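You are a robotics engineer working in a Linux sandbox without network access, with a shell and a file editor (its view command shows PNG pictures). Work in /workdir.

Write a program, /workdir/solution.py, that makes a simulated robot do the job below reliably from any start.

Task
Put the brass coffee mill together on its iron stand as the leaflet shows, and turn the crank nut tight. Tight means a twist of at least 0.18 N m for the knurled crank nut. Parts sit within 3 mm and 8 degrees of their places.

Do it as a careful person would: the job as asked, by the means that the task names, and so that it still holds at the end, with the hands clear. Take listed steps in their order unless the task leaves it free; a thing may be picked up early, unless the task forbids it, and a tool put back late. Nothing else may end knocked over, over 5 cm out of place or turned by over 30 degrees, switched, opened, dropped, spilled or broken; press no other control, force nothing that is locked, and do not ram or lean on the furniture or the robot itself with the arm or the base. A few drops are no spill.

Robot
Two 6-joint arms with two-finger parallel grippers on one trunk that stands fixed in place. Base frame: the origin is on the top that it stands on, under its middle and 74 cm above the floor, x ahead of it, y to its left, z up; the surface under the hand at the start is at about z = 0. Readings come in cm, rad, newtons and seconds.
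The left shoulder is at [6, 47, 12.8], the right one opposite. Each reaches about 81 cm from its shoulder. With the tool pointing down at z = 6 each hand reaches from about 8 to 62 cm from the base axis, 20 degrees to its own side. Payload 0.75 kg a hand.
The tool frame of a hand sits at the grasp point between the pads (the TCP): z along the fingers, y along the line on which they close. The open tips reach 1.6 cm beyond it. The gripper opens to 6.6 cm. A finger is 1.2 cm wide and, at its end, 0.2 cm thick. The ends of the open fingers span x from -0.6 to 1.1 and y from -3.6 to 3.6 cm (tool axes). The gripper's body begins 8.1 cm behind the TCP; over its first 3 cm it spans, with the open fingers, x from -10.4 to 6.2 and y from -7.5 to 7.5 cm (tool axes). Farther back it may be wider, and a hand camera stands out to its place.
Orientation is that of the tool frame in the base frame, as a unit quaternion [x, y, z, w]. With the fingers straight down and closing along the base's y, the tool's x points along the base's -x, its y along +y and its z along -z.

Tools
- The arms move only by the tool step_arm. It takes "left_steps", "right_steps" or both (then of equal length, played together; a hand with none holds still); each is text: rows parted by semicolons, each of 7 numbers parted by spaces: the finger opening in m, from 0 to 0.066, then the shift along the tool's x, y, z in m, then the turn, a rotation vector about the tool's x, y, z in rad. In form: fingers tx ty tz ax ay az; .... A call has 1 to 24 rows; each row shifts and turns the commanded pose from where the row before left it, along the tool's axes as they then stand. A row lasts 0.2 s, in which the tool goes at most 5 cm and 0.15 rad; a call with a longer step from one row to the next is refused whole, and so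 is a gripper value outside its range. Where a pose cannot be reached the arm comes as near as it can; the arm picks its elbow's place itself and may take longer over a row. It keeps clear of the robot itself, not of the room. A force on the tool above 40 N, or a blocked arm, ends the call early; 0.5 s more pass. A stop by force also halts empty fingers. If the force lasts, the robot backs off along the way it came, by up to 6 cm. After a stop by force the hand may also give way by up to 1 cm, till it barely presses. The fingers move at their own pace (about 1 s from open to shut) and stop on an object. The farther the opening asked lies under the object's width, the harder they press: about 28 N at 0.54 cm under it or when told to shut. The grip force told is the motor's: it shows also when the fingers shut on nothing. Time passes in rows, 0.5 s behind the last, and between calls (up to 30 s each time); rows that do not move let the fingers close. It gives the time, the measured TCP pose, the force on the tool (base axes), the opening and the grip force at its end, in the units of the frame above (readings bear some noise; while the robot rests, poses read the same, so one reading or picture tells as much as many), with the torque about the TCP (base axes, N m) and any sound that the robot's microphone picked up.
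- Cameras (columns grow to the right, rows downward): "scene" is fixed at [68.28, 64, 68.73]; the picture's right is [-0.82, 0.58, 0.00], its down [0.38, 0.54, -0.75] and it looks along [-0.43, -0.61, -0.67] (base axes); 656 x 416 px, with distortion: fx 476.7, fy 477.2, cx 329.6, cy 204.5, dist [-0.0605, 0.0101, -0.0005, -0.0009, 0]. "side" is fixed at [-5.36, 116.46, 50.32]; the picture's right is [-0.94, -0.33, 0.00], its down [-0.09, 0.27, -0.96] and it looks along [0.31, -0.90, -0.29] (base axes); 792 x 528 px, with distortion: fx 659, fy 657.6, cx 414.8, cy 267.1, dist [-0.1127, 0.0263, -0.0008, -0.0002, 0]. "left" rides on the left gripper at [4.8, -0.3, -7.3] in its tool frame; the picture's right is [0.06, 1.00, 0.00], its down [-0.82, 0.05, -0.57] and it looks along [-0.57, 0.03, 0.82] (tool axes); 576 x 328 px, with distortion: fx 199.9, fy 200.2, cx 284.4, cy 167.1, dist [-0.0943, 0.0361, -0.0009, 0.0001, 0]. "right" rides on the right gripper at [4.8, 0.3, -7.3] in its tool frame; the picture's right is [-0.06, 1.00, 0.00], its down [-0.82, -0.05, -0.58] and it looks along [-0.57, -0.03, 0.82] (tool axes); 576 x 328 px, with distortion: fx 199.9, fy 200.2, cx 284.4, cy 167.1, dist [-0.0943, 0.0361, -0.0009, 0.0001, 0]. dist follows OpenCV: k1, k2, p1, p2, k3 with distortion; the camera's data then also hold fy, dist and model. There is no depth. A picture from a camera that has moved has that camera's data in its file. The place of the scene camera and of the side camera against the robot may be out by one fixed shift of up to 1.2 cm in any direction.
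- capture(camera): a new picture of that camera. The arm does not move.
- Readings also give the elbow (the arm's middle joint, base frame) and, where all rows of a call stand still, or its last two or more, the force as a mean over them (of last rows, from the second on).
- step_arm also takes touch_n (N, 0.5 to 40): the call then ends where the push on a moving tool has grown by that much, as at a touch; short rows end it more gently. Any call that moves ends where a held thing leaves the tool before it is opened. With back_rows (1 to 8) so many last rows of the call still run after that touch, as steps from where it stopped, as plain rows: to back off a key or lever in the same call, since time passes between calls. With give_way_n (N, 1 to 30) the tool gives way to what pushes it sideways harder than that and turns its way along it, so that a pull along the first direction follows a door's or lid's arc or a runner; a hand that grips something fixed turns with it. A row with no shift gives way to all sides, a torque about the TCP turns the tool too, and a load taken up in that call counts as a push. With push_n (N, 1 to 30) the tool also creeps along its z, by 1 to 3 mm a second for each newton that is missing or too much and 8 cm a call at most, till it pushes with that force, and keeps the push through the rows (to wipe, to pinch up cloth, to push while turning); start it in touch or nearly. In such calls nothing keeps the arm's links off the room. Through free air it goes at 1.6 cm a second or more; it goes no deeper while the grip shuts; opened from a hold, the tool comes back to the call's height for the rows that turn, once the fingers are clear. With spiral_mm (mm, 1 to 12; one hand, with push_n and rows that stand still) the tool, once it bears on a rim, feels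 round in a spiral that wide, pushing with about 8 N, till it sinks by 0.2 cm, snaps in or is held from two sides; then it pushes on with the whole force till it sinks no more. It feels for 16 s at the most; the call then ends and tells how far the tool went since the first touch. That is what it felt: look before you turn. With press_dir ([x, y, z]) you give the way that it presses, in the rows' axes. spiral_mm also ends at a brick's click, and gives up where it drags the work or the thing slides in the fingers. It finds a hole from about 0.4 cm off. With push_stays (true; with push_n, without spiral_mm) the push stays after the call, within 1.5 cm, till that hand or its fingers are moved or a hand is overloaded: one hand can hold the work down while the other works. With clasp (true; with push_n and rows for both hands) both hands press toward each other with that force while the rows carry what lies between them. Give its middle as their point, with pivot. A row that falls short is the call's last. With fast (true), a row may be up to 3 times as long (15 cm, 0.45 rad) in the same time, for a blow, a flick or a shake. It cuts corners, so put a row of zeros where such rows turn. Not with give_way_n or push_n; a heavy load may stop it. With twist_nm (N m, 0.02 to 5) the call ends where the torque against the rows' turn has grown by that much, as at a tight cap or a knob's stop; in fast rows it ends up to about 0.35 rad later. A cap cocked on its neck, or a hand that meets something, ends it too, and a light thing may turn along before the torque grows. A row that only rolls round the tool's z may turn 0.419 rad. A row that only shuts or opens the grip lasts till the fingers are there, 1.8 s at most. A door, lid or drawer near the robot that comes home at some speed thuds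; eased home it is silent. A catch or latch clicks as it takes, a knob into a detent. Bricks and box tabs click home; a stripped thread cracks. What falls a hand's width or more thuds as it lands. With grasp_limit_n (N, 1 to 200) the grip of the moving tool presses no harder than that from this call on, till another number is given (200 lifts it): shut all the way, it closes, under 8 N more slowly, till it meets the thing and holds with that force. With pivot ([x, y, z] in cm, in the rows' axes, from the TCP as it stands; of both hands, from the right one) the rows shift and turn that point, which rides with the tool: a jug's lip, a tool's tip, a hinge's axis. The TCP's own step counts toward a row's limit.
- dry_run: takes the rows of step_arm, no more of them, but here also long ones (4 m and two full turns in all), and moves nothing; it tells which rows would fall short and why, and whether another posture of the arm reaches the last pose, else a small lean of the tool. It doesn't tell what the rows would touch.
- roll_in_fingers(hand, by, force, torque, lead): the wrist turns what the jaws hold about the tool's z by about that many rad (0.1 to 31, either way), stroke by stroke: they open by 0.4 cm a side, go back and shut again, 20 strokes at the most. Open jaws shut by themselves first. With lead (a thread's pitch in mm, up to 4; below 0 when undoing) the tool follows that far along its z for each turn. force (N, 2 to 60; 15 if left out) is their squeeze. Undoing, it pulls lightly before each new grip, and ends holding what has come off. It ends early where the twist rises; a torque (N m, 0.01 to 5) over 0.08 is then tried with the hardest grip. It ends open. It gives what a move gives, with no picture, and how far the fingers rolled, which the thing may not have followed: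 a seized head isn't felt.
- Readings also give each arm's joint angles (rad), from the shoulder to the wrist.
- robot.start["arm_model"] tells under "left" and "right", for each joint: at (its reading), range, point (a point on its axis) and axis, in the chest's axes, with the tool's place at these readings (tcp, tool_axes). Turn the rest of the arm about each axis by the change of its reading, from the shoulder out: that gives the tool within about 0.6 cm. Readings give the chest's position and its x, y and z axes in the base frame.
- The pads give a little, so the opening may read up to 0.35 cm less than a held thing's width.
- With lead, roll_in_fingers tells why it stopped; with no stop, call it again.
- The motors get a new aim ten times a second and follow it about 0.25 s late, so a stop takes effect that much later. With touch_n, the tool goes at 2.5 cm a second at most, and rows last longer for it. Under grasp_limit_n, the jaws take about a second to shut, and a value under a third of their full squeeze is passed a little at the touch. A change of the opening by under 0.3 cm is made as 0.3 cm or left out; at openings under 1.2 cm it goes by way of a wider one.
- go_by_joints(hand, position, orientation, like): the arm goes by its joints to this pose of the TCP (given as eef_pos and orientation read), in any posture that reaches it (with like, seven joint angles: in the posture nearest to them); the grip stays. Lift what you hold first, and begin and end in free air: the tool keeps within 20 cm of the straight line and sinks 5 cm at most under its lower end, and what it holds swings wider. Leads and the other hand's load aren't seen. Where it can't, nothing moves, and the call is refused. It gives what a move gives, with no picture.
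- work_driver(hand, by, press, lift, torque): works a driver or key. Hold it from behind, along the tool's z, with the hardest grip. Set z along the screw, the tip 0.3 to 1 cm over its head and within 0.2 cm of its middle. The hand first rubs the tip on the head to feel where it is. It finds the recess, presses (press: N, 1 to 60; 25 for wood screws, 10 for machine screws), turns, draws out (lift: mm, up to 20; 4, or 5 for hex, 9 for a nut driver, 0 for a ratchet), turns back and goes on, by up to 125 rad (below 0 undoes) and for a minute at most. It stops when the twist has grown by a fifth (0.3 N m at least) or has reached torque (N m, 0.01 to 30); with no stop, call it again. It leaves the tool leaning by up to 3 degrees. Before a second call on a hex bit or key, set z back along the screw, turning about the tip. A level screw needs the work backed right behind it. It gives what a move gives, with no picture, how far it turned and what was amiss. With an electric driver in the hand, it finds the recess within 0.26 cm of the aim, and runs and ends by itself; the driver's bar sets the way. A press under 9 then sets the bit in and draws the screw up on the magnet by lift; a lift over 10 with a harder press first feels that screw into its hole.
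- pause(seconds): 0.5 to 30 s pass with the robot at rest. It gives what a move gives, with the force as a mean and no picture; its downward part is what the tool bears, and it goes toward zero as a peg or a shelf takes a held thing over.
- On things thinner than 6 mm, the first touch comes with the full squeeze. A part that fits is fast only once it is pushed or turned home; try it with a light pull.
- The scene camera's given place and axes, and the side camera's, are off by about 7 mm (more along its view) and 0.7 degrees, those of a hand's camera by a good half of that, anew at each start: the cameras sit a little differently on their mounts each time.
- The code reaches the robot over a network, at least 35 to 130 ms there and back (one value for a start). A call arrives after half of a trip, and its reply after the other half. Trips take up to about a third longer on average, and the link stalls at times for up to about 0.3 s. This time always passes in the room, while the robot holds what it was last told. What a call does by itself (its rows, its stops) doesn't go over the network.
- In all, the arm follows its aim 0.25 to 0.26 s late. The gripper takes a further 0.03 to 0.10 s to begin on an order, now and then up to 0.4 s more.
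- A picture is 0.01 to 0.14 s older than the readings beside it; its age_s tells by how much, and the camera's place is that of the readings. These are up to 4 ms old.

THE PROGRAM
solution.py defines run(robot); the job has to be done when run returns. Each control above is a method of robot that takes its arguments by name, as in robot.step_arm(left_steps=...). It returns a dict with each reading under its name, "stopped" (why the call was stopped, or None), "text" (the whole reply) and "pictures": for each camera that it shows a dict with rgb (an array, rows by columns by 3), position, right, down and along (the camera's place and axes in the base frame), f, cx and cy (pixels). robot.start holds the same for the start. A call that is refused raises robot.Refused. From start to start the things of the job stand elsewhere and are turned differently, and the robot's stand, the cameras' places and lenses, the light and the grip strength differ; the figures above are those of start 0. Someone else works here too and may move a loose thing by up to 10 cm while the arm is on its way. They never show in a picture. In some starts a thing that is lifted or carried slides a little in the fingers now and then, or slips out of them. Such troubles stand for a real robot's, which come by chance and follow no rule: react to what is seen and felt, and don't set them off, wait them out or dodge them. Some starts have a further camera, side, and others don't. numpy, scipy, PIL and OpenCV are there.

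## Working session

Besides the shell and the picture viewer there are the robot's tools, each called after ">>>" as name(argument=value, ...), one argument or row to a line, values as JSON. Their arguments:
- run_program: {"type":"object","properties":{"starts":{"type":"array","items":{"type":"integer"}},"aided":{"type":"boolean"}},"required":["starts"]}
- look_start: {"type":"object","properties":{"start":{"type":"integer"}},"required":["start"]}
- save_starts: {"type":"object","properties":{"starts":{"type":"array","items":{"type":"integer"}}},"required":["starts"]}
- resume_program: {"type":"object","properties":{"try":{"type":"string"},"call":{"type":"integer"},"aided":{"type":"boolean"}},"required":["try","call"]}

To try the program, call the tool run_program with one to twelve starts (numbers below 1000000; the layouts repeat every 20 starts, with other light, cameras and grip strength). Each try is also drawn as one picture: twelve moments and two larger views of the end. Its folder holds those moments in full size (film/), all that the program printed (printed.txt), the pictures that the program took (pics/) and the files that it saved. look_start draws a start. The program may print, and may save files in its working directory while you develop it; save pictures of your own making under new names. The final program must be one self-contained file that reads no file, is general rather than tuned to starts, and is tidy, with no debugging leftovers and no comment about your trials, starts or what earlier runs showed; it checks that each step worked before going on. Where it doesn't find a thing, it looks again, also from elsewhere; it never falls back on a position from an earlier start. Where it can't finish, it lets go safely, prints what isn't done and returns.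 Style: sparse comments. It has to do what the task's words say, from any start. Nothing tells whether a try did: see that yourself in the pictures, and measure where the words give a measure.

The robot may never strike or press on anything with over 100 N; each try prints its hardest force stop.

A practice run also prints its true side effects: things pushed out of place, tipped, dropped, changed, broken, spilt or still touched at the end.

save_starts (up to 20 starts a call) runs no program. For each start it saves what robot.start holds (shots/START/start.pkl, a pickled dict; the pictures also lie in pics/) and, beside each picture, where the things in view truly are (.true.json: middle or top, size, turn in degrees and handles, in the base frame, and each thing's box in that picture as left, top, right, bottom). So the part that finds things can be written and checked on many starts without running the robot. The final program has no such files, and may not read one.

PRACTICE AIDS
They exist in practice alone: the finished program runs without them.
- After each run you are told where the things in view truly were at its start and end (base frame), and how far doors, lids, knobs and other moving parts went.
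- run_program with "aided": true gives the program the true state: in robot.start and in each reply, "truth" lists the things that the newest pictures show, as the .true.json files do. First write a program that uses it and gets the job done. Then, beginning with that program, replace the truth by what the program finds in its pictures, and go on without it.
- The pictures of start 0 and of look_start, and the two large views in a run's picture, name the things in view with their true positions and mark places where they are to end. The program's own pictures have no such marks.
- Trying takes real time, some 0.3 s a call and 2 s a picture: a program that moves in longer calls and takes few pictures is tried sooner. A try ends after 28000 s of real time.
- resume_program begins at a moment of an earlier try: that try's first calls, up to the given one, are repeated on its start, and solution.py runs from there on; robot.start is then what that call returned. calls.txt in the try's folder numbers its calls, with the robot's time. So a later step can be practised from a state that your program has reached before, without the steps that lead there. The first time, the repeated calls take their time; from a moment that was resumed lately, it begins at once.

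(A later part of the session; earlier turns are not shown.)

```bash
cd /workdir && cat src/j_nut.py src/k_run.py dev/devlib.py
```

```text
# ---------------------------------------------------------------- tightening the nut

TWIST = 0.27  # N m, with some to spare over the 0.18 that is asked
NUT_OPENING = 4.0


class Tightener:
    """One hand turns the nut, stroke by stroke, while the other bars the crank's way so that the spindle stays."""

    def __init__(self, scout):
        self.scout, self.room = scout, scout.room
        self.nut = (self.room.stand @ self.room.stack['nut'])[:3, 3]
        self.arm = min(self.room.arms, key=lambda arm: norm(arm.shoulder - self.nut))
        self.lean, self.yaws = self.sweep()
        self.idle = []

    def on_nut(self, yaw, lean=None):
        """The tool's pose with the pads on the knurl and the fingertips just above the crank's hub."""
        return self.arm.over(self.nut + 0.55 * UP, self.lean if lean is None else lean, yaw / DEG) @ pose(-PAD)

    def sweep(self):
        """The hand's lean and the yaws that it can pass, clockwise, on the side away from the other hand."""
        sweeps, side = [], np.sign(self.arm.shoulder[1])
        for lean in (0, 4, 8, 12, 16, 20, 25):
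            yaws = [0.0]
            for step, count in ((0.14 * side, 15), (-0.14 * side, 3)):
                for yaw in step * np.arange(1, count + 1):
                    q = self.arm.joints(self.on_nut(yaw, lean))
                    if strain(q) == np.inf or q[2] < 0.58:
                        break
                    yaws.append(yaw)
            sweeps.append((min(np.ptp(yaws), 2.0) - lean / 25, lean, sorted(yaws, reverse=True)))
        return max(sweeps)[1:]

    def brace(self):
        """Puts the other hand's shut fingers on the circle of the crank's knob."""
        arm, room, options = self.arm, self.room, []
        post, axis = room.other(arm), apply(room.stand, 19.4 * UP)
        swept = np.vstack([arm.skin(arm.joints(self.on_nut(yaw))) for yaw in self.yaws])
        post.opening = 0.0
        for turn, lean in itertools.product((90, 75, 105, 60, 120, 45), (48, 55, 40)):
            way = arm.azimuth(axis) - np.sign(arm.shoulder[1]) * turn * DEG
            point = axis + 7.3 * level(way)
            T = post.over(point, lean, wrap(way + np.pi - post.azimuth(point)) / 2 / DEG) @ pose((-PAD[0], 0, 0))
            free = min(room.distance(post.skin(post.joints(backed(T, d)))).min() for d in (0, 2, 4))
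            tight = max(0, 2 - room.from_arm(post, post.joints(T), swept).min()) + 5 * max(0, 1.5 - free)
            options.append((strain(post.joints(T)) + abs(turn - 90) / 30 + abs(lean - 48) / 10 + 2 * tight, T))
        T = min(options, key=lambda option: option[0])[1]
        note('post', post.joints(T), 'cost %.1f' % min(o[0] for o in options))  # DEV
        room.go(post, backed(T, 4), False)
        post.settle(T, PAD, 0.2, 0.2)

    def roll(self, yaws, **options):
        """Turns the hand from the first of these yaws through the others, about its pads; returns how far it got."""
        arm, start = self.arm, facing(self.arm.tool)
        steps = [arm.joints(self.on_nut(yaw) @ pose((PAD[0], 0, 0))) for yaw in yaws]
        path, pads = [arm.q + q - steps[0] for q in steps[1:]], apply(arm.tool, PAD)
        arm.follow([q + arm.wrist_step(q, PAD, pads - apply(arm.true_chain(q)[0], PAD)) for q in path], **options)
        asked = yaws[-1] - yaws[0]
        return yaws[0] + asked / 2 + wrap(facing(arm.tool) - start - asked / 2)

    def grip(self, yaw, depth):
        """Looks at the nut between the open fingers, centres them on it and shuts them."""
        arm, view = self.arm, self.arm.look()
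        found = best_fit(view, SHAPES['nut'], pose(self.nut), spread_of('nut', 0.2, 0.02, 0.15), held=True)
        overlay(view, [found])  # DEV
        if found.score < 0.4:
            raise Lost('nut', self.nut)
        self.nut = np.r_[apply(found.T, 0.7 * UP)[:2], (found.T[2, 3] + self.nut[2]) / 2]
        arm.settle(self.on_nut(yaw), PAD, 0.07, depth, 3 * DEG)
        arm.jaws(0)
        note('nut', found.T[:3, 3], '%.2f' % found.score, apply(arm.tool, PAD) - self.nut - 0.55 * UP, arm.width, tstr('nut'), 'crank', TRUTH.get('crank', {}).get('yaw'))  # DEV

    def spin(self):
        """A whole stroke, for a nut that runs freely; returns the yaw at its end and the twist that it met."""
        yaw = self.roll(self.yaws, twist_nm=0.14)
        if self.arm.reply['stopped']:
            return yaw, 0.14
        self.idle.append(self.arm.twist)
        return yaw, self.arm.twist - self.friction

    def press(self, yaw):
        """Turns on in small steps, reading the twist after each; returns the yaw at the end and that twist."""
        twist, end, log = 0.0, max(yaw - 1.1, self.yaws[-1]), []
        while twist < TWIST and yaw > end + 0.03 and self.arm.width > 1.5:
            step = np.clip((TWIST - twist) / 1.6, 0.035, 0.14)
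            yaw = min(self.roll([yaw, yaw - step]), yaw - 0.2 * step)
            twist = self.arm.twist - self.friction
            log.append('%.0f:%.2f' % (yaw / DEG, twist))  # DEV
        note('press', ' '.join(log), self.arm.width, apply(self.arm.tool, PAD) - self.nut)  # DEV
        if self.arm.width < 1.5:
            return yaw, 0.1
        return self.roll([yaw, yaw + 0.01 + 0.45 * max(twist, 0)]), twist

    @property
    def friction(self):
        """What the wrist reads while the nut runs freely."""
        return float(np.median(self.idle[:9])) if self.idle else 0.1

    def run(self):
        arm, room, yaws = self.arm, self.room, self.yaws
        note('sweep', arm.side, self.lean, yaws[0], yaws[-1])  # DEV
        room.park(room.other(arm))
        arm.opening = NUT_OPENING
        room.go(arm, backed(self.on_nut(yaws[len(yaws) // 2]), 3))
        self.brace()
        arm.follow(arm.line(backed(self.on_nut(yaws[0]), 3), 3))
        self.nut = self.scout.sight(arm, 'nut', pose(self.nut), 0.4, 0.02)[:3, 3]
        arm.settle(raised(self.on_nut(yaws[0]), 0.2), PAD, 0.15, 0.2)
        # The last strokes are made with the jaws closing along the push that the barred crank puts on the nut.
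        firm_start = np.clip(np.sign(arm.shoulder[1]) * np.pi / 2 + 0.45, min(yaws[-1] + 1.1, yaws[0]), yaws[0])
        firm, start, turned, reached = False, yaws[0], 0.0, 0
        while reached < 2:
            if turned > 26 * np.pi:
                raise Trouble('the nut does not get tight')
            self.grip(start, 0.12 if firm else 0.25)
            yaw, twist = self.press(start) if firm else self.spin()
            turned += max(start - yaw, 0.5)
            note('stroke %.0f total %.0f twist %.2f friction %.2f' % ((start - yaw) / DEG, turned / DEG, twist, self.friction), arm.width)  # DEV
            reached = reached + 1 if twist >= TWIST else 0
            arm.jaws(NUT_OPENING)
            firm = twist > (0.05 if firm else 0.08)
            start = firm_start if firm else yaws[0]
            if reached < 2:
                self.roll(np.linspace(yaw, start, 2 + int(abs(start - yaw) / 0.4)), fast=True)
        arm.let_go(NUT_OPENING + 0.6)
        room.other(arm).let_go(0)


# ---------------------------------------------------------------- the job

class Job:
    def __init__(self, robot):
        self.room = Room([Arm(robot, 'left'), Arm(robot, 'right')])
        self.scout = Scout(self.room)
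        self.builder = Builder(self.scout)
        self.tight = False

    @property
    def missing(self):
        return [name for name in STEPS if name not in self.room.stack]

    def recover(self, trouble):
        """Frees the empty hands, and looks for a part that has gone from its place."""
        for arm in self.room.arms:
            if not arm.part and arm.opening < 6.6:
                arm.let_go(min(6.6, arm.grip_width + 2))
        if isinstance(trouble, Lost):
            if trouble.name != 'stand':
                self.room.stack.pop(trouble.name, None)
            self.room.map.vacate(trouble.name)
            self.scout.search([trouble.name], near=trouble.place)

    def run(self):
        self.scout.survey()
        setbacks, trouble = collections.Counter(), None
        while not self.tight:
            try:
                if trouble:
                    self.recover(trouble)
                checkpoint(self, (self.missing + ['tighten'])[0])  # DEV
                if self.missing:
                    self.builder.add(self.missing[0])
                else:
                    Tightener(self.scout).run()
                    self.tight = True
                trouble = None
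            except Trouble as error:
                trouble = error
                print('Setback:', trouble)
                note('setback')  # DEV
                setbacks[len(self.missing)] += 1
                if setbacks[len(self.missing)] > 5:
                    raise
        checkpoint(self, 'end')  # DEV

    def withdraw(self):
        """Sets down what is still held and takes both hands clear."""
        for arm in sorted(self.room.arms, key=lambda arm: not arm.part):
            try:
                if arm.part:
                    self.builder.set_down(arm)
                self.room.park(arm)
            except Trouble as trouble:
                print('Not done:', trouble)


def run(robot):
    job = Job(robot)
    try:
        job.run()
        print('The mill is put together and its nut is tight.')
    except (Trouble, robot.Refused) as trouble:
        print('Not done:', ', '.join(['put on the ' + name for name in job.missing] + ['tighten the nut']), '-', trouble)
    job.withdraw()

# ---- DEV helpers
import pickle, time, traceback
np.set_printoptions(suppress=True, linewidth=220, precision=2)
NAMES = dict(stand='iron mill stand', cup='brass grounds cup', housing='brass burr housing', spindle='steel burr spindle', ring='steel ring burr', barrel='engraved hopper barrel', bearing='spoked spindle bearing', cover='domed mill cover', crank='brass mill crank', nut='knurled crank nut')
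SHORT = {v: k for k, v in NAMES.items()}
LOG, TRUTH, SPY = [], {}, []
class Spy:
    def __init__(s, robot):
        s.robot, s.start, s.Refused, s.n, s.pics, s.t = robot, robot.start, robot.Refused, 0, 0, 0
        s.note(robot.start); SPY[:] = [s]
    def note(s, r):
        for t in r.get('truth') or []:
            if t['name'] in SHORT: TRUTH[SHORT[t['name']]] = t
    def __getattr__(s, name):
        def call(**kw):
            r = getattr(s.robot, name)(**kw); s.n += 1; s.note(r); s.t = r.get('t', s.t)
            if r.get('stopped'): note('  STOPPED', r['stopped'].replace('; the commanded pose is now the measured one', ''))
            snd = [l for l in r.get('text', '').split('\n') if not l.startswith(('left', 'right', 'chest', 't:', 'taken', 'stops so far')) and l != r.get('stopped')]
            if snd: note('  TEXT', snd)
            if s.n > MAX_CALLS + 100: raise Enough()
            if name == 'capture':
                s.pics += 1; LOG.append(dict(call=s.n, cam=kw['camera'], truth={k: dict(v) for k, v in TRUTH.items()}, fits=[]))
            return r
        return call
def note(*a): print('[%d]' % SPY[0].n if SPY else '', *a)
def tstr(n):
    t = TRUTH.get(n); return '| true %s t%s y%.0f' % (t['centre'], t['tilt'], t['yaw']) if t else ''
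def tpose(n, truth=None, axis=UP):
    t = (truth or TRUTH)[n]; c = np.array(t['centre'], float) - axis * SIZE[n][1] / 2
    R = swing(UP, axis) @ rot_z(t['yaw'] * DEG)
    if n == 'crank': c -= R[:, 0] * 3.6
    return pose(c, R)
def overlay(view, fits):
    if LOG: LOG[-1].update(T=view.T.copy(), hidden=np.packbits(view.hidden > 0.5), fits=[dict(T=f.T, score=f.score, uv=getattr(f, 'uv', np.zeros((0, 2))).astype(np.float32), w=getattr(f, 'w', np.zeros(0)).astype(np.float16)) for f in fits])
def note_map(job, names=None):
    out = []
    for n in names or SHAPES:
        sp = job.map.spots.get(n)
        out.append('%s %s' % (n, 'MISSING' if sp is None else '%.2f%s%s' % (sp.support, ' t%.0f' % (tilt(sp.T) / DEG) if tilt(sp.T) > 0.1 else '', ' e%.1f' % norm(sp.T[:3, 3] - tpose(n, axis=sp.T[:3, 2])[:3, 3]) if n in TRUTH else ' %s' % sp.T[:3, 3].round(0))))
    note('map', ', '.join(out))
def note_grasp(arm, name, G):
    note('grasp miss', inv(arm.tool)[:3, :3] @ (apply(G, PAD) - apply(arm.tool, PAD)))
def note_gauge(g, part, mate, target, height, scores, trust):
    true = ''
    if g.name in TRUTH and mate in TRUTH:
        U = g.room.stack[mate]; m = tpose(mate, axis=U[:3, 2]); t = tpose(g.name, axis=part[:3, 2])[:3, 3] - apply(m, (0, 0, height - U[2, 3]))
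        true = 'true %s t%s/%s' % (t, TRUTH[g.name]['tilt'], TRUTH[mate]['tilt'])
    note('gauge', g.name, mate, part[:3, 3] - target, 't%.1f' % (tilt(part) / DEG), true, (100 * scores).astype(int).tolist(), '' if min(trust) > 0.4 else 'trust %s' % np.array(trust).round(1))
class Pick(pickle.Pickler):
    def persistent_id(s, o):
        if isinstance(o, Spy): return 'robot'
        if isinstance(o, type) and globals().get(o.__name__) is o and o.__module__ == Job.__module__: return o.__name__
class Unpick(pickle.Unpickler):
    def persistent_load(s, n): return (SPY[0] if SPY else None) if n == 'robot' else globals()[n]
def checkpoint(job, name):
    arms = job.room.arms; keep = [(a.view.img, a.reply) for a in arms]
    for a in arms: a.view.img, a.reply = None, {k: v for k, v in a.reply.items() if k != 'pictures'}
    with open('state_%s_%d.pkl' % (name, SPY[0].n), 'wb') as f: Pick(f).dump((job, TRUTH, SPY[0].n))
    for a, (i, r) in zip(arms, keep): a.view.img, a.reply = i, r
    note('CHECKPOINT', name, 't %.0f cpu %.0f' % (SPY[0].t, time.process_time()))
MOVES = []
_play = Arm.play
def play(s, aims, **o):
    rec = dict(n=SPY[0].n if SPY else 0, side=s.side, part=s.part, aim0=s.aim.copy(), q0=s.q.copy(), aims=np.array(aims), way=s.way.copy(), opts=o, opening=s.opening)
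    try: return _play(s, aims, **o)
    finally: MOVES.append(dict(rec, q=s.q.copy(), stopped=s.reply.get('stopped'), force=s.reply[s.side + '_contact_force'], torque=s.reply[s.side + '_wrist_torque'], width=s.width, tool=s.tool))
Arm.play = play
RESUME, STOP_AT, MAX_CALLS = None, None, 1300
class Enough(BaseException): pass
_checkpoint = checkpoint
def checkpoint(job, name):
    _checkpoint(job, name)
    if name == STOP_AT or SPY[0].n > MAX_CALLS: raise Enough()
_run, _Job = run, Job
def run(robot):
    global Job
    spy = Spy(robot)
    try:
        if RESUME:
            job, truth, spy.n = Unpick(open(RESUME, 'rb')).load(); TRUTH.update(truth)
            Scout.survey = lambda s: None
            _Job.__init__ = lambda s, robot: s.__dict__.update(job.__dict__)
        _run(spy)
    except Enough: pass
    except Exception: print(traceback.format_exc()[-900:])
    finally:
        pickle.dump(LOG, open('log.pkl', 'wb')); pickle.dump(MOVES, open('moves.pkl', 'wb'))
        print('END calls %d pics %d cpu %.0f' % (spy.n, spy.pics, time.process_time()), ' '.join('%s%s' % (n[:3], TRUTH[n]['centre']) for n in TRUTH if n in ('stand', 'cover', 'nut')))
```

>>> run_program(
  starts=[3,0,14,19],
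  aided=true,
)

```text
start 3: the program ran to its end; ended at 881 s after 843 calls; force stops 0; side effects: none; picture: runs/022_start3/film.png
truly, at the start (base frame, cm): iron mill stand middle [29.0, -3.0, 3.0], turned -90.0 degrees; brass grounds cup middle [21.7, 12.3, 3.6], turned -41.0 degrees; brass burr housing middle [24.0, 20.0, 2.5], turned -90.0 degrees; steel burr spindle middle [39.0, -16.0, 8.4], turned -90.0 degrees; steel ring burr middle [18.7, -8.8, 2.4], turned -43.0 degrees; engraved hopper barrel middle [42.4, -3.8, 4.7], turned -88.0 degrees; spoked spindle bearing middle [37.4, 20.6, 2.6], turned -54.0 degrees; domed mill cover middle [24.0, -26.0, 2.1], turned -90.0 degrees; brass mill crank middle [38.6, -24.5, 2.9], turned 0.0 degrees; knurled crank nut middle [34.1, -11.7, 2.1], turned -105.0 degrees; white prep board middle [32.0, -3.0, 1.3], turned -90.0 degrees; coffee mill leaflet middle [58.3, -4.5, 13.3], turned -90.0 degrees; olive soap middle [39.0, -46.0, 1.4], turned -90.0 degrees; oblong dish middle [31.0, -46.0, 1.0], turned -90.0 degrees
truly, at the end (base frame, cm): iron mill stand middle [29.0, -3.0, 3.0], turned -90.0 degrees; brass grounds cup middle [28.9, -3.1, 5.0], turned -38.0 degrees; brass burr housing middle [28.9, -3.1, 7.9], turned -110.0 degrees; steel burr spindle middle [28.8, -3.0, 13.7], turned 48.0 degrees; steel ring burr middle [28.8, -3.1, 9.4], turned -49.0 degrees; engraved hopper barrel middle [28.7, -3.0, 12.7], turned -79.0 degrees; spoked spindle bearing middle [28.7, -3.1, 17.0], turned -90.0 degrees; domed mill cover middle [28.7, -3.1, 17.5], turned -76.0 degrees; brass mill crank middle [25.6, -1.2, 20.2], turned 149.0 degrees; knurled crank nut middle [28.7, -3.0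, 20.5], turned -120.0 degrees; oblong dish middle [31.0, -46.0, 1.0], turned -90.0 degrees; olive soap middle [39.0, -46.0, 1.4], turned -90.0 degrees; white prep board middle [32.0, -3.0, 1.3], turned -90.0 degrees
3] 2.43 | true [28.6, -2.9, 20.8] t2 y100 crank 149.0
[717] stroke 144 total 1585 twist 0.04 friction 0.08 2.32
[724] nut [29.5  -3.32 19.97] 0.73 [ 0.14 -0.05  0.3 ] 2.32 | true [28.7, -3.0, 20.8] t1 y-25 crank 152.0
[725] stroke 144 total 1729 twist -0.02 friction 0.08 2.32
[730] nut [29.56 -3.24 19.89] 0.80 [ 0.04 -0.02 -0.27] 2.43 | true [28.7, -2.9, 20.7] t1 y-171 crank 151.0
[731] stroke 144 total 1873 twist -0.01 friction 0.08 2.32
[738] nut [29.51 -3.35 19.94] 0.75 [-0.03  0.05 -0.08] 2.43 | true [28.6, -3.0, 20.7] t1 y55 crank 148.0
[739] stroke 144 total 2017 twist 0.02 friction 0.08 2.32
[746] nut [29.48 -3.35 19.89] 0.73 [-0.    0.01  0.17] 2.32 | true [28.6, -2.9, 20.7] t1 y-70 crank 151.0
[747] stroke 144 total 2161 twist -0.05 friction 0.08 2.32
[754] nut [29.49 -3.34 19.83] 0.76 [ 0.07 -0.07  0.15] 2.36 | true [28.7, -2.9, 20.6] t1 y155 crank 154.0
[755] stroke 144 total 2305 twist -0.03 friction 0.08 2.32
[764] nut [29.47 -3.26 19.75] 0.77 [ 0.13 -0.07  0.05] 2.32 | true [28.7, -3.0, 20.6] t1 y20 crank 158.0
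[765] stroke 144 total 2449 twist 0.03 friction 0.08 2.32
[772] nut [29.5  -3.27 19.75] 0.76 [ 0.03 -0.04  0.18] 2.43 | true [28.6, -2.9, 20.5] t1 y-126 crank 150.0
[773] stroke 144 total 2593 twist 0.04 friction 0.08 2.32
[779] nut [29.47 -3.28 19.72] 0.73 [ 0.08 -0.08 -0.35] 2.32 | true [28.7, -2.9, 20.5] t1 y109 crank 156.0
[780] stroke 144 total 2738 twist 0.12 friction 0.08 2.32
[788] nut [29.6  -3.41 19.72] 0.73 [-0.12 -0.02  0.07] 2.47 | true [28.6, -2.9, 20.5] t1 y-34 crank 150.0
[800] press -65:-0.01 -73:-0.01 -81:0.15 -85:0.13 -90:0.12 -95:0.13 -100:0.16 -104:0.17 -108:0.14 -112:0.17 -116:0.17 -119:0.23 2.32 [-0.13 -0.19  0.63]
[801] stroke 56 total 2794 twist 0.23 friction 0.08 2.32
[807] nut [29.62 -3.5  19.68] 0.75 [-0.02  0.06  0.09] 2.43 | true [28.6, -3.0, 20.5] t1 y-73 crank 152.0
[820] press -65:0.03 -73:0.11 -79:0.22 -80:0.19 -83:0.20 -86:0.19 -88:0.20 -91:0.21 -93:0.19 -96:0.19 -99:0.23 -101:0.21 -102:0.27 2.32 [-0.03 -0.06  0.52]
[821] stroke 38 total 2832 twist 0.27 friction 0.08 2.32
[828] nut [29.57 -3.48 19.73] 0.74 [0.01 0.01 0.1 ] 2.32 | true [28.6, -3.0, 20.5] t1 y-106 crank 147.0
[835] press -65:0.20 -68:0.27 -69:0.24 -72:0.26 -73:0.27 -76:0.25 -77:0.28 2.36 [-0.1  -0.24  0.63]
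[836] stroke 13 total 2861 twist 0.28 friction 0.08 2.32
[841] CHECKPOINT end t 874 cpu 89
The mill is put together and its nut is tight.
END calls 843 pics 180 cpu 90 sta[29.0, -3.0, 3.0] cov[28.7, -3.1, 17.5] nut[28.7, -3.0, 20.5]

start 0: the program ran to its end; ended at 1197 s after 1217 calls; force stops 0; side effects: none; picture: runs/022_start0/film.png
truly, at the start (base frame, cm): iron mill stand middle [33.1, -0.6, 3.0], turned -84.0 degrees; brass grounds cup middle [35.4, 33.6, 3.1], turned -32.0 degrees; brass burr housing middle [29.0, 25.0, 2.5], turned -90.0 degrees; steel burr spindle middle [44.0, -11.0, 8.4], turned -90.0 degrees; steel ring burr middle [28.9, 10.0, 2.4], turned -45.0 degrees; engraved hopper barrel middle [45.2, -4.1, 4.7], turned -91.0 degrees; spoked spindle bearing middle [51.2, 29.8, 2.6], turned -41.0 degrees; domed mill cover middle [47.8, -26.8, 2.1], turned 29.0 degrees; brass mill crank middle [39.6, -19.8, 2.9], turned 76.0 degrees; knurled crank nut middle [44.1, 10.7, 2.1], turned -113.0 degrees; white prep board middle [37.0, 2.0, 1.3], turned -90.0 degrees; coffee mill leaflet middle [62.8, 2.0, 13.3], turned -90.0 degrees; oblong dish middle [36.0, -41.0, 1.0], turned -90.0 degrees; olive soap middle [44.0, -41.0, 1.4], turned -90.0 degrees
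truly, at the end (base frame, cm): iron mill stand middle [33.1, -0.6, 3.0], turned -84.0 degrees; brass grounds cup middle [33.0, -0.7, 5.0], turned -126.0 degrees; brass burr housing middle [33.0, -0.8, 7.9], turned -125.0 degrees; steel burr spindle middle [33.0, -0.8, 13.6], turned 31.0 degrees; steel ring burr middle [33.0, -0.8, 9.4], turned -4.0 degrees; engraved hopper barrel middle [33.0, -0.8, 12.7], turned -84.0 degrees; spoked spindle bearing middle [33.0, -0.8, 17.0], turned -90.0 degrees; domed mill cover middle [33.0, -0.8, 17.4], turned 60.0 degrees; brass mill crank middle [30.6, 1.9, 20.2], turned 132.0 degrees; knurled crank nut middle [33.0, -0.8, 20.5], turned 140.0 degrees; oblong dish middle [36.0, -41.0, 1.0], turned -90.0 degrees; olive soap middle [44.0, -41.0, 1.4], turned -90.0 degrees
n 0.12 0.0
[1103] nut [33.2  -0.76 19.71] 0.73 [0.05 0.08 0.13] 2.33 | true [32.9, -0.9, 20.5] t1 y180 crank 172.0
[1115]   STOPPED stopped in row 1 (right hand): the held thing left the tool
[1115] press -1:-0.06 -9:-0.07 -17:-0.05 -25:0.00 -33:0.26 -35:0.25 -37:0.24 -39:0.20 -41:0.27 -43:0.18 -47:0.16 -51:-0.12 0.0 [0.38 0.13 1.17]
[1115] stroke 58 total 2966 twist 0.10 friction 0.12 0.0
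[1122] nut [33.34 -0.68 19.7 ] 0.73 [-0.14 -0.08 -0.16] 2.48 | true [33.0, -0.6, 20.5] t1 y149 crank 142.0
[1134] press -0:0.19 -3:0.14 -8:0.13 -14:0.01 -21:-0.06 -29:0.06 -36:0.20 -39:0.23 -42:0.24 -43:0.19 -46:0.18 -50:-0.06 0.47 [ 0.05 -0.27  0.43]
[1134] stroke 57 total 3023 twist 0.10 friction 0.12 0.47
[1140] nut [33.37 -0.78 19.69] 0.73 [-0.   -0.    0.07] 2.48 | true [33.1, -0.8, 20.5] t0 y-163 crank -172.0
[1149] press -1:-0.06 -9:-0.06 -17:-0.06 -25:-0.10 -33:-0.01 -41:-0.02 -49:0.14 -54:0.07 -61:-0.03 2.33 [ 0.05 -0.19  0.93]
[1150] stroke 68 total 3091 twist -0.03 friction 0.12 2.33
[1157] nut [33.27 -0.69 19.68] 0.71 [-0.01  0.01 -0.31] 2.33 | true [33.0, -0.8, 20.5] t0 y152 crank 143.0
[1158]   STOPPED stopped in row 3 (right hand): the torque grew by the amount asked
[1158] stroke 11 total 3120 twist 0.14 friction 0.12 2.33
[1167] nut [33.35 -0.7  19.69] 0.75 [0.11 0.07 0.05] 2.48 | true [33.1, -0.8, 20.5] t0 y147 crank 136.0
[1176]   STOPPED stopped in row 1 (right hand): the held thing left the tool
[1176] press -1:0.20 -3:0.19 -6:0.14 -11:0.14 -16:0.11 -22:0.01 -30:0.07 -37:0.15 -42:-0.09 0.0 [ 0.28 -0.04  0.76]
[1176] stroke 49 total 3168 twist 0.10 friction 0.12 0.0
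[1182] nut [33.35 -0.73 19.68] 0.69 [-0.11 -0.2   0.11] 2.48 | true [33.0, -0.8, 20.5] t0 y-166 crank -174.0
[1191] press -1:-0.06 -9:-0.05 -17:-0.04 -25:-0.02 -33:-0.05 -41:-0.03 -49:0.17 -52:0.17 -56:0.15 2.51 [-0.21 -0.34  0.86]
[1192] stroke 60 total 3228 twist 0.15 friction 0.12 2.51
[1198] nut [33.3  -0.72 19.69] 0.75 [ 0.01 -0.05  0.06] 2.39 | true [33.0, -0.8, 20.4] t0 y140 crank 131.0
[1201] press -1:0.24 -3:0.26 -4:0.27 2.42 [-0.19 -0.22  0.63]
[1202] stroke 5 total 3257 twist 0.27 friction 0.12 2.36
[1208] nut [33.31 -0.76 19.67] 0.73 [0.03 0.01 0.07] 2.39 | true [33.0, -0.8, 20.4] t0 y139 crank 131.0
[1209] press -0:0.27 2.39 [-0.09 -0.13  0.64]
[1210] stroke 1 total 3285 twist 0.27 friction 0.12 2.33
[1215] CHECKPOINT end t 1189 cpu 90
The mill is put together and its nut is tight.
END calls 1217 pics 252 cpu 90 sta[33.1, -0.6, 3.0] cov[33.0, -0.8, 17.4] nut[33.0, -0.8, 20.5]

start 14: the program ran to its end; ended at 1314 s after 1185 calls; force stops 0; side effects: none; picture: runs/022_start14/film.png
truly, at the start (base frame, cm): iron mill stand middle [19.0, -8.9, 3.0], turned 170.0 degrees; brass grounds cup middle [14.1, 12.0, 3.6], turned -139.0 degrees; brass burr housing middle [14.0, 20.0, 2.5], turned -90.0 degrees; steel burr spindle middle [29.0, -16.0, 8.4], turned -90.0 degrees; steel ring burr middle [4.6, -8.9, 1.2], turned 97.0 degrees; engraved hopper barrel middle [31.8, -6.2, 4.7], turned -89.0 degrees; spoked spindle bearing middle [25.7, 29.9, 1.4], turned -122.0 degrees; domed mill cover middle [35.0, -31.4, 2.1], turned 122.0 degrees; brass mill crank middle [18.9, -22.0, 2.9], turned -17.0 degrees; knurled crank nut middle [27.8, 5.6, 2.1], turned -99.0 degrees; coffee mill leaflet middle [47.8, -3.0, 13.3], turned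 -90.0 degrees; white prep board middle [22.0, -3.0, 1.3], turned -90.0 degrees; olive soap middle [29.0, -46.0, 1.4], turned -90.0 degrees; checked napkin middle [47.3, -45.9, 2.9], its own corners [[49.6, -46.9, 0.1], [45.4, -58.5, 0.1], [51.9, -48.1, 0.8], [46.5, -32.6, 0.1]], 17% lying open; oblong dish middle [21.0, -46.0, 1.0], turned -90.0 degrees
truly, at the end (base frame, cm): iron mill stand middle [19.0, -8.9, 3.0], turned 170.0 degrees; brass grounds cup middle [18.9, -8.8, 5.0], turned -147.0 degrees; brass burr housing middle [18.9, -8.7, 7.9], turned -122.0 degrees; steel burr spindle middle [18.9, -8.8, 13.6], turned -127.0 degrees; steel ring burr middle [18.9, -8.8, 9.4], turned 16.0 degrees; engraved hopper barrel middle [18.9, -8.8, 12.7], turned -111.0 degrees; spoked spindle bearing middle [18.8, -8.8, 17.0], turned 150.0 degrees; domed mill cover middle [18.8, -8.7, 17.9], turned 50.0 degrees; brass mill crank middle [21.8, -11.1, 20.2], turned -37.0 degrees; knurled crank nut middle [27.8, 5.6, 2.1], turned -99.0 degrees; oblong dish middle [21.0, -46.0, 1.0], turned -90.0 degrees; olive soap middle [29.0, -46.0, 1.4], turned -90.0 degrees; checked napkin middle [47.3, -45.9, 2.9], its own corners [[49.6, -46.9, 0.1], [45.4, -58.5, 0.1], [51.9, -48.1, 0.8], [46.5, -32.6, 0.1]], 17% lying open; white prep board middle [22.0, -3.0, 1.3], turned -90.0 degrees
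  0.09  1.58  0.38  1.54 -1.75]
[1034] sight crank [-0.37 -0.08 -0.17] tilt 17 score 0.27 like 0.00
Setback: the crank is not where it was
[1034] setback
[1039] map crank MISSING
[1041] map crank MISSING
[1043] map crank MISSING
[1046] map crank MISSING
[1048] map crank MISSING
[1050] map crank MISSING
[1052] map crank MISSING
[1054] map crank MISSING
[1056] map crank MISSING
[1058] map crank MISSING
[1060] map crank MISSING
[1063] map crank MISSING
[1065] map crank MISSING
[1067] map crank MISSING
[1067] CHECKPOINT crank t 1030 cpu 124
[1069] map stand 0.59 e0.3
[1071] map crank MISSING
[1073] map crank MISSING
[1075] map crank MISSING
[1077] map crank MISSING
[1079] map crank MISSING
[1081] map crank MISSING
[1083] map crank MISSING
[1085] map crank MISSING
[1087] map crank MISSING
[1089] map crank MISSING
[1091] map crank MISSING
[1093] map crank MISSING
[1095] map crank MISSING
[1097] map crank MISSING
Setback: the crank is nowhere to be seen
[1097] setback
[1097] CHECKPOINT crank t 1099 cpu 149
[1100] map crank MISSING
[1102] map crank MISSING
[1104] map crank MISSING
[1106] map crank MISSING
[1108] map crank MISSING
[1110] map crank MISSING
[1112] map crank MISSING
[1114] map crank MISSING
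[1116] map crank MISSING
[1118] map crank MISSING
[1120] map crank MISSING
[1122] map crank MISSING
[1125] map crank MISSING
[1127] map crank MISSING
Setback: the crank is nowhere to be seen
[1127] setback
[1127] CHECKPOINT crank t 1177 cpu 174
[1129] map crank MISSING
[1131] map crank MISSING
[1133] map crank MISSING
[1135] map crank MISSING
[1137] map crank MISSING
[1139] map crank MISSING
[1141] map crank MISSING
[1143] map crank MISSING
[1145] map crank MISSING
[1147] map crank MISSING
[1149] map crank MISSING
[1151] map crank MISSING
[1153] map crank MISSING
[1155] map crank MISSING
Setback: the crank is nowhere to be seen
[1155] setback
[1155] CHECKPOINT crank t 1242 cpu 198
[1157] map crank MISSING
[1159] map crank MISSING
[1161] map crank MISSING
[1163] map crank MISSING
[1165] map crank MISSING
[1167] map crank MISSING
[1169] map crank MISSING
[1171] map crank MISSING
[1173] map crank MISSING
[1175] map crank MISSING
[1177] map crank MISSING
[1179] map crank MISSING
[1181] map crank MISSING
[1183] map crank MISSING
Setback: the crank is nowhere to be seen
[1183] setback
Not done: put on the crank, put on the nut, tighten the nut - the crank is nowhere to be seen
END calls 1185 pics 332 cpu 220 sta[19.0, -8.9, 3.0] cov[18.8, -8.7, 17.9] nut[27.8, 5.6, 2.1]

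start 19: the program ran to its end; ended at 897 s after 788 calls; force stops 0; side effects: none; picture: runs/022_start19/film.png
truly, at the start (base frame, cm): iron mill stand middle [28.2, 5.0, 3.0], turned 169.0 degrees; brass grounds cup middle [15.4, 23.4, 3.1], turned 31.0 degrees; brass burr housing middle [26.0, 39.0, 1.9], turned 91.0 degrees; steel burr spindle middle [39.0, -6.0, 8.4], turned -90.0 degrees; steel ring burr middle [15.8, 4.5, 2.0], turned -47.0 degrees; engraved hopper barrel middle [41.0, 4.4, 4.7], turned 98.0 degrees; spoked spindle bearing middle [41.9, 39.3, 1.7], turned 87.0 degrees; domed mill cover middle [48.1, -20.3, 1.7], turned 156.0 degrees; brass mill crank middle [32.4, -10.1, 2.9], turned -177.0 degrees; knurled crank nut middle [43.0, 18.7, 2.1], turned 143.0 degrees; white prep board middle [32.0, 7.0, 1.3], turned -90.0 degrees; coffee mill leaflet middle [58.4, 7.7, 13.3], turned -90.0 degrees; oblong dish middle [31.0, -36.0, 1.0], turned -90.0 degrees; olive soap middle [39.0, -36.0, 1.4], turned -90.0 degrees
truly, at the end (base frame, cm): iron mill stand middle [28.2, 5.0, 3.0], turned 169.0 degrees; brass grounds cup middle [28.3, 4.9, 5.0], turned 104.0 degrees; brass burr housing middle [28.2, 5.0, 7.9], turned -45.0 degrees; steel burr spindle middle [28.1, 5.0, 13.7], turned -131.0 degrees; steel ring burr middle [28.2, 4.9, 9.4], turned -113.0 degrees; engraved hopper barrel middle [28.2, 5.0, 12.7], turned 93.0 degrees; spoked spindle bearing middle [28.1, 5.0, 17.0], turned 3.0 degrees; domed mill cover middle [28.1, 4.9, 17.4], turned -163.0 degrees; brass mill crank middle [26.2, 1.9, 20.2], turned -122.0 degrees; knurled crank nut middle [28.1, 4.9, 20.5], turned -123.0 degrees; oblong dish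 middle [31.0, -36.0, 1.0], turned -90.0 degrees; olive soap middle [39.0, -36.0, 1.4], turned -90.0 degrees; white prep board middle [32.0, 7.0, 1.3], turned -90.0 degrees; checked napkin middle [57.3, -35.9, 2.9], its own corners [[59.6, -36.9, 0.1], [55.4, -48.5, 0.1], [61.9, -38.1, 0.8], [56.5, -22.6, 0.1]], 17% lying open
  0.23] 2.41 | true [28.1, 4.8, 20.7] t1 y-153 crank -122.0
[683] stroke 144 total 1583 twist 0.01 friction 0.09 2.33
[689] nut [27.98  5.37 19.75] 0.74 [-0.03 -0.05 -0.26] 2.4 | true [28.1, 4.9, 20.7] t1 y72 crank -122.0
[690] stroke 144 total 1727 twist -0.01 friction 0.09 2.33
[696] nut [28.01  5.36 19.72] 0.78 [ 0.    0.06 -0.12] 2.42 | true [28.1, 4.9, 20.7] t0 y-64 crank -122.0
[697] stroke 143 total 1870 twist 0.00 friction 0.09 2.31
[704] nut [27.94  5.28 19.66] 0.74 [-0.08 -0.03  0.03] 2.33 | true [28.0, 4.9, 20.6] t1 y170 crank -120.0
[705] stroke 144 total 2014 twist -0.01 friction 0.09 2.33
[712] nut [27.98  5.38 19.67] 0.73 [ 0.05  0.04 -0.36] 2.39 | true [28.2, 5.0, 20.6] t0 y27 crank -122.0
[713] stroke 144 total 2158 twist 0.03 friction 0.09 2.31
[721] nut [27.92  5.31 19.64] 0.73 [ 0.08  0.05 -0.19] 2.41 | true [28.1, 4.9, 20.6] t1 y-109 crank -121.0
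[722] stroke 144 total 2301 twist 0.01 friction 0.09 2.31
[730] nut [27.92  5.42 19.58] 0.74 [0.03 0.12 0.06] 2.41 | true [28.0, 5.0, 20.5] t1 y118 crank -120.0
[731]   STOPPED stopped in row 6 (left hand): the torque grew by the amount asked
[731] stroke 43 total 2344 twist 0.14 friction 0.09 2.31
[737] nut [27.87  5.43 19.58] 0.71 [ 0.01 -0.03  0.06] 2.34 | true [28.0, 5.0, 20.5] t1 y79 crank -123.0
[745] press 108:0.02 100:-0.02 92:-0.05 84:0.00 76:0.02 68:0.02 60:0.03 52:0.03 2.33 [ 0.16 -0.01  0.56]
[746] stroke 63 total 2407 twist 0.03 friction 0.09 2.33
[751] nut [27.97  5.35 19.56] 0.74 [ 0.07 -0.09  0.03] 2.49 | true [28.2, 4.9, 20.5] t0 y15 crank -123.0
[752] stroke 144 total 2551 twist 0.02 friction 0.09 2.43
[756] nut [28.08  5.33 19.55] 0.75 [-0.    0.04  0.06] 2.48 | true [28.2, 4.9, 20.5] t0 y-115 crank -126.0
[757]   STOPPED stopped in row 5 (left hand): the torque grew by the amount asked
[757] stroke 28 total 2580 twist 0.14 friction 0.09 2.32
[764] nut [27.98  5.33 19.52] 0.74 [-0.14 -0.04 -0.17] 2.49 | true [28.1, 5.0, 20.5] t1 y-126 crank -126.0
[768] press 108:0.14 103:0.05 96:-0.02 88:0.32 2.31 [ 0.07 -0.03  0.3 ]
[769] stroke 20 total 2608 twist 0.32 friction 0.09 2.31
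[776] nut [27.9   5.32 19.55] 0.73 [-0.06  0.03  0.13] 2.49 | true [28.0, 4.9, 20.5] t1 y-124 crank -124.0
[780] press 109:0.15 104:0.10 97:-0.01 90:0.31 2.33 [0.01 0.01 0.72]
[781] stroke 18 total 2637 twist 0.31 friction 0.09 2.32
[786] CHECKPOINT end t 889 cpu 101
The mill is put together and its nut is tight.
END calls 788 pics 192 cpu 101 sta[28.2, 5.0, 3.0] cov[28.1, 4.9, 17.4] nut[28.1, 4.9, 20.5]
```

```bash
cd /workdir && grep -n -E "CHECKPOINT|Setback|STOPPED|TEXT" runs/022_start14/printed.txt | head -60; echo; awk '/CHECKPOINT cover/{f=1} f' runs/022_start14/printed.txt | head -120 | cut -c1-190
```

```text
6:[33] CHECKPOINT cup t 83 cpu 64
18:[83] CHECKPOINT housing t 133 cpu 65
30:[136] CHECKPOINT spindle t 180 cpu 67
42:[194] CHECKPOINT ring t 227 cpu 69
56:[255] CHECKPOINT barrel t 283 cpu 71
70:[321] CHECKPOINT bearing t 342 cpu 73
89:[425] CHECKPOINT cover t 430 cpu 77
131:Setback: the cover is not on its seat
133:[654] CHECKPOINT cover t 613 cpu 85
148:Setback: the cover is not on its seat
150:[710] CHECKPOINT cover t 663 cpu 87
165:Setback: the cover is not on its seat
167:[767] CHECKPOINT cover t 714 cpu 90
182:Setback: the cover is not on its seat
184:[826] CHECKPOINT cover t 768 cpu 92
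200:Setback: the cover is not on its seat
202:[895] CHECKPOINT cover t 828 cpu 95
218:[959] CHECKPOINT crank t 890 cpu 97
237:[1025]   STOPPED stopped in row 3 (right hand): the held thing left the tool
239:Setback: the crank is not on its seat
241:[1031] CHECKPOINT crank t 950 cpu 102
244:Setback: the crank is not where it was
260:[1067] CHECKPOINT crank t 1030 cpu 124
276:Setback: the crank is nowhere to be seen
278:[1097] CHECKPOINT crank t 1099 cpu 149
293:Setback: the crank is nowhere to be seen
295:[1127] CHECKPOINT crank t 1177 cpu 174
310:Setback: the crank is nowhere to be seen
312:[1155] CHECKPOINT crank t 1242 cpu 198
327:Setback: the crank is nowhere to be seen

[425] CHECKPOINT cover t 430 cpu 77
[425] grip cover right lean 15 cost 0.0 [ 0.5   0.01  2.31 -0.02  0.58 -0.04]
[428] sight cover [-0.06  0.1   0.08] tilt 1 score 0.77 like 0.37
[430] sight cover [ 0.01 -0.01  0.05] tilt 0 score 0.75 like 0.35
[431] grasp miss [-0.    0.   -0.09]
[434] held cover 4.99 [0.   0.06 0.02] tilt 1 score 0.70 | true [34.8, -31.5, 5.8] t1 y122
[437] gauge cover spindle [-0.8  -3.83  2.49] t2.2 true [-0.85 -4.01  2.3 ] t2/1 [[70, 25, 67], [59, 23, 58]] 
[440] gauge cover spindle [0.11 0.01 2.1 ] t0.4 true [-0.1 -0.2  2. ] t1/1 [[62, 38, 76], [58, 25, 71]] 
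[444] gauge cover spindle [-0.11  0.07  0.79] t0.3 true [-0.3 -0.1  0.7] t1/1 [[64, 30, 73], [62, 30, 75]] 
[459] lowered to 17.72 of 17.80
[461] gauge cover bearing [-0.1  -0.04  0.54] t2.4 true [-0.12 -0.03  0.45] t3/0 [[66, 64, 73], [63, 51, 59]] 
[464] gauge cover bearing [-0.08  0.    0.65] t0.3 true [-0.12  0.    0.55] t1/0 [[65, 68, 74], [61, 51, 65]] 
[489] lowered to 16.40 of 15.40
[491] gauge cover bearing [-0.05  0.05 -0.84] t0.9 true [-0.02  0.09 -0.85] t1/0 [[65, 70, 70], [59, 54, 62]] 
[498] lowered to 16.34 of 15.40
[500] gauge cover bearing [-0.04  0.04 -0.86] t1.3 true [-0.02 -0.02 -0.85] t2/0 [[64, 66, 73], [60, 57, 60]] 
[504] lowered to 16.35 of 15.40
[506] gauge cover bearing [-0.04  0.06 -0.88] t1.8 true [-0.03  0.07 -0.85] t2/1 [[63, 68, 72], [57, 55, 64]] 
[511] gauge cover bearing [-0.01  0.03 -0.88] t0.5 true [-0.01 -0.01 -0.85] t1/0 [[62, 68, 71], [57, 57, 66]] 
[516] gauge cover bearing [-0.02  0.14  0.75] t0.4 true [-0.01 -0.   -0.95] t0/1 [[57, 47, 74], [47, 19, 64]] 
[537] lowered to 16.26 of 15.40
[539] gauge cover bearing [-0.02  0.05 -0.89] t0.4 true [-0.01  0.08 -0.85] t1/0 [[63, 65, 73], [58, 60, 66]] 
[546] lowered to 16.30 of 15.40
[548] gauge cover bearing [-0.02  0.05 -0.92] t0.4 true [-0.02 -0.02 -0.95] t1/0 [[63, 68, 72], [59, 58, 65]] 
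[555] lowered to 16.29 of 15.40
[557] gauge cover bearing [-0.04  0.04 -0.93] t1.2 true [-0.12  0.07 -0.95] t2/1 [[65, 69, 73], [58, 55, 66]] 
[560] gauge cover bearing [-0.04  0.04 -0.94] t1.2 true [-0.12  0.07 -0.95] t2/0 [[64, 68, 71], [59, 57, 65]] 
[564] gauge cover bearing [-0.18  0.11  0.69] t0.4 true [-0.   -0.02 -0.95] t0/2 [[58, 49, 77], [51, 20, 63]] 
[568] gauge cover bearing [-0.11 -0.05  0.83] t0.6 true [-0.1  -0.03 -0.95] t0/2 [[55, 44, 76], [48, 17, 62]] 
[586] lowered to 16.24 of 15.40
[588] gauge cover bearing [-0.   -0.   -0.95] t1.7 true [-0.    0.05 -0.95] t2/1 [[63, 64, 73], [58, 51, 63]] 
[596] lowered to 16.21 of 15.40
[598] gauge cover bearing [-0.05  0.06 -0.98] t1.8 true [-0.04 -0.03 -0.95] t2/1 [[62, 68, 72], [57, 53, 63]] 
[607] lowered to 15.79 of 15.40
[609] gauge cover bearing [-0.04  0.07 -0.98] t0.5 true [-0.01 -0.03 -0.95] t0/1 [[63, 66, 71], [57, 56, 59]] 
[614] gauge cover bearing [-0.05  0.08 -0.99] t0.4 true [-0.02  0.07 -1.05] t0/1 [[62, 66, 71], [58, 53, 62]] 
[619] gauge cover bearing [-0.05  0.24  0.64] t0.2 true [-0.12  0.07 -1.05] t0/0 [[52, 35, 73], [50, 20, 67]] 
[642] lowered to 16.09 of 15.40
[644] gauge cover bearing [ 0.    0.04 -1.03] t0.9 true [-0.03  0.06 -1.05] t1/0 [[57, 68, 71], [56, 54, 59]] 
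[648] lowered to 16.11 of 15.40
[650] gauge cover bearing [ 0.03  0.08 -1.03] t0.6 true [-0.03  0.06 -1.05] t1/0 [[57, 66, 70], [55, 50, 59]] 
[654] gauge cover bearing [-0.02  0.08  0.73] t0.5 true [-0.    0.1   0.75] t1/0 [[60, 71, 81], [58, 55, 71]] 
Setback: the cover is not on its seat
[654] setback
[654] CHECKPOINT cover t 613 cpu 85
[654] grip cover right lean 15 cost 3.8 [ 1.13  0.14  1.54  0.22  1.45 -1.41]
[656] sight cover [-0.05 -0.11  0.03] tilt 1 score 0.77 like 0.37
[659] sight cover [0.02 0.02 0.01] tilt 1 score 0.79 like 0.39
[663] grasp miss [-0.03  0.01 -0.03]
[666] held cover 4.9 [ 0.08 -0.16  0.  ] tilt 1 score 0.70 | true [18.8, -8.7, 21.9] t1 y164
[669] gauge cover spindle [0.   0.06 0.56] t1.1 true [-0.11 -0.11  0.6 ] t1/0 [[52, 25, 70], [45, 20, 68]] 
[675] gauge cover spindle [-0.13 -0.14  0.51] t0.6 true [-0.19 -0.21  0.5 ] t1/2 [[56, 27, 70], [46, 24, 60]] 
[684] lowered to 17.67 of 17.80
[686] gauge cover bearing [-0.08 -0.09  0.57] t1.8 true [ 0.09  0.05 -1.05] t2/3 [[63, 52, 70], [51, 25, 56]] 
[695] lowered to 16.12 of 15.40
[697] gauge cover bearing [ 0.05  0.03 -1.1 ] t1.0 true [-0.   -0.03 -1.05] t1/0 [[61, 75, 71], [63, 58, 59]] 
[704] lowered to 16.11 of 15.40
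[706] gauge cover bearing [ 0.03  0.03 -1.11] t0.1 true [ 0.09  0.07 -1.05] t0/1 [[61, 73, 71], [64, 57, 63]] 
[710] gauge cover bearing [0.02 0.03 0.66] t0.8 true [0.1  0.12 0.75] t1/0 [[64, 61, 81], [60, 52, 66]] 
Setback: the cover is not on its seat
[710] setback
[710] CHECKPOINT cover t 663 cpu 87
[710] grip cover right lean 15 cost 3.8 [ 1.13  0.13  1.56  0.23  1.44 -1.44]
[712] sight cover [-0.06 -0.15  0.15] tilt 1 score 0.77 like 0.37
[714] sight cover [-0.03  0.01  0.  ] tilt 1 score 0.78 like 0.38
[716] grasp miss [-0.02 -0.02 -0.14]
[719] held cover 4.99 [-0.01  0.01  0.03] tilt 1 score 0.70 | true [18.7, -8.9, 21.7] t1 y89
[721] gauge cover spindle [-0.05  0.09  0.42] t1.1 true [-0.1  -0.19  0.3 ] t1/1 [[54, 28, 70], [43, 22, 69]] 
[725] gauge cover spindle [-0.14  0.06  0.65] t0.6 true [-0.27 -0.13  0.6 ] t1/1 [[54, 33, 71], [43, 20, 64]] 
[739] lowered to 17.69 of 17.80
[741] gauge cover bearing [-0.08 -0.12  0.53] t1.0 true [ 0.1  -0.04 -1.15] t1/2 [[61, 54, 69], [48, 24, 50]] 
[755] lowered to 16.14 of 15.40
[757] gauge cover bearing [ 0.03 -0.01 -1.14] t0.7 true [ 0.   -0.13 -1.15] t0/0 [[62, 71, 71], [62, 56, 59]] 
[761] lowered to 16.04 of 15.40
[763] gauge cover bearing [ 0.03  0.02 -1.16] t1.3 true [ 0.11 -0.02 -1.15] t1/1 [[60, 68, 70], [62, 57, 56]] 
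[767] gauge cover bearing [-0.01  0.09  0.62] t1.3 true [-0.    0.03  0.65] t2/0 [[66, 69, 81], [64, 57, 69]] 
Setback: the cover is not on its seat
[767] setback
[767] CHECKPOINT cover t 714 cpu 90
[767] grip cover right lean 15 cost 4.1 [ 1.13  0.16  1.51  0.23  1.5  -1.69]
[769] sight cover [-0.03 -0.07 -0.  ] tilt 2 score 0.77 like 0.37
[772] sight cover [ 0.01 -0.03 -0.03] tilt 2 score 0.77 like 0.37
[775] grasp miss [-0.02 -0.05 -0.08]
[778] held cover 4.99 [ 0.12  0.07 -0.06] tilt 2 score 0.70 | true [18.6, -9.2, 21.9] t2 y15
[780] gauge cover spindle [-0.11 -0.3   0.66] t2.0 true [-0.15 -0.31  0.6 ] t2/2 [[56, 33, 71], [42, 19, 59]] 
[785] gauge cover spindle [-0.12 -0.06  0.72] t0.4 true [-0.35 -0.25  0.7 ] t1/0 [[54, 24, 73], [42, 18, 64]] 
[801] lowered to 17.86 of 17.80
[803] gauge cover bearing [0.09 0.04 0.62] t2.1 true [ 0.   -0.07 -1.15] t3/3 [[56, 59, 70], [49, 23, 58]] 
[814] lowered to 16.02 of 15.40
[816] gauge cover bearing [-0.02 -0.02 -1.21] t0.3 true [ 0.   -0.14 -1.15] t1/0 [[63, 68, 69], [63, 61, 57]] 
[820] lowered to 15.90 of 15.40
[822] gauge cover bearing [-0.03  0.04 -1.28] t1.4 true [-0.1  -0.02 -1.25] t1/1 [[63, 65, 71], [64, 63, 54]] 
[826] gauge cover bearing [-0.06 -0.02  0.44] t1.6 true [-0.01  0.03  0.55] t2/0 [[66, 66, 82], [64, 65, 67]] 
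Setback: the cover is not on its seat
[826] setback
[826] CHECKPOINT cover t 768 cpu 92
[826] grip cover right lean 15 cost 4.0 [ 1.38  0.12  1.57 -0.29  1.42  1.51]
[829] sight cover [ 0.14 -0.05  0.04] tilt 2 score 0.82 like 0.42
[831] sight cover [-0.03  0.03 -0.  ] tilt 2 score 0.79 like 0.39
[832] grasp miss [ 0.01 -0.05  0.12]
[835] held cover 4.93 [0.02 0.01 0.04] tilt 1 score 0.66 | true [18.6, -8.9, 21.5] t1 y-75
[837] gauge cover spindle [-0.32  0.1   0.17] t1.4 true [-0.16 -0.23  0.1 ] t1/1 [[58, 13, 66], [51, 20, 53]] 
[841] gauge cover spindle [ 0.34 -0.2   0.9 ] t1.0 true [ 0.07 -0.24  0.8 ] t1/0 [[54, 31, 69], [50, 22, 67]] 
[845] gauge cover spindle [-0.02 -0.01  0.9 ] t0.7 true [-0.15 -0.13  0.8 ] t1/0 [[53, 26, 66], [50, 22, 65]] 
[866] lowered to 17.83 of 17.80
[868] gauge cover bearing [-0.03 -0.03  0.58] t1.5 true [-0.01 -0.06 -1.25] t2/1 [[59, 59, 69], [55, 23, 64]] 
[880] lowered to 15.90 of 15.40
[882] gauge cover bearing [-0.01 -0.16 -1.28] t0.9 true [-0.   -0.06 -1.25] t1/0 [[62, 66, 69], [57, 47, 57]] 
[889] lowered to 15.93 of 15.40
[891] gauge cover bearing [-0.02 -0.19 -1.37] t1.2 true [-0.01 -0.05 -1.25] t1/1 [[64, 58, 68], [59, 43, 58]] 
[895] gauge cover bearing [-0.06 -0.08  0.48] t1.6 true [-0.01  0.04  0.45] t2/0 [[61, 65, 82], [60, 41, 66]] 
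Setback: the cover is not on its seat
[895] setback
[895] CHECKPOINT cover t 828 cpu 95
[895] grip cover right lean 15 cost 4.1 [ 1.38  0.16  1.51 -0.29  1.5   1.74]
[897] sight cover [ 0.11 -0.    0.  ] tilt 3 score 0.83 like 0.43
[899] sight cover [ 0.02  0.01 -0.03] tilt 3 score 0.83 like 0.43
[901] grasp miss [0.03 0.02 0.05]
[904] held cover 4.86 [-0.03  0.    0.  ] tilt 2 score 0.69 | true [18.9, -8.8, 21.5] t2 y-1
[906] gauge cover spindle [0.02 0.   0.26] t1.9 true [-0.07 -0.12  0.2 ] t2/0 [[59, 16, 69], [50, 20, 63]] 
```

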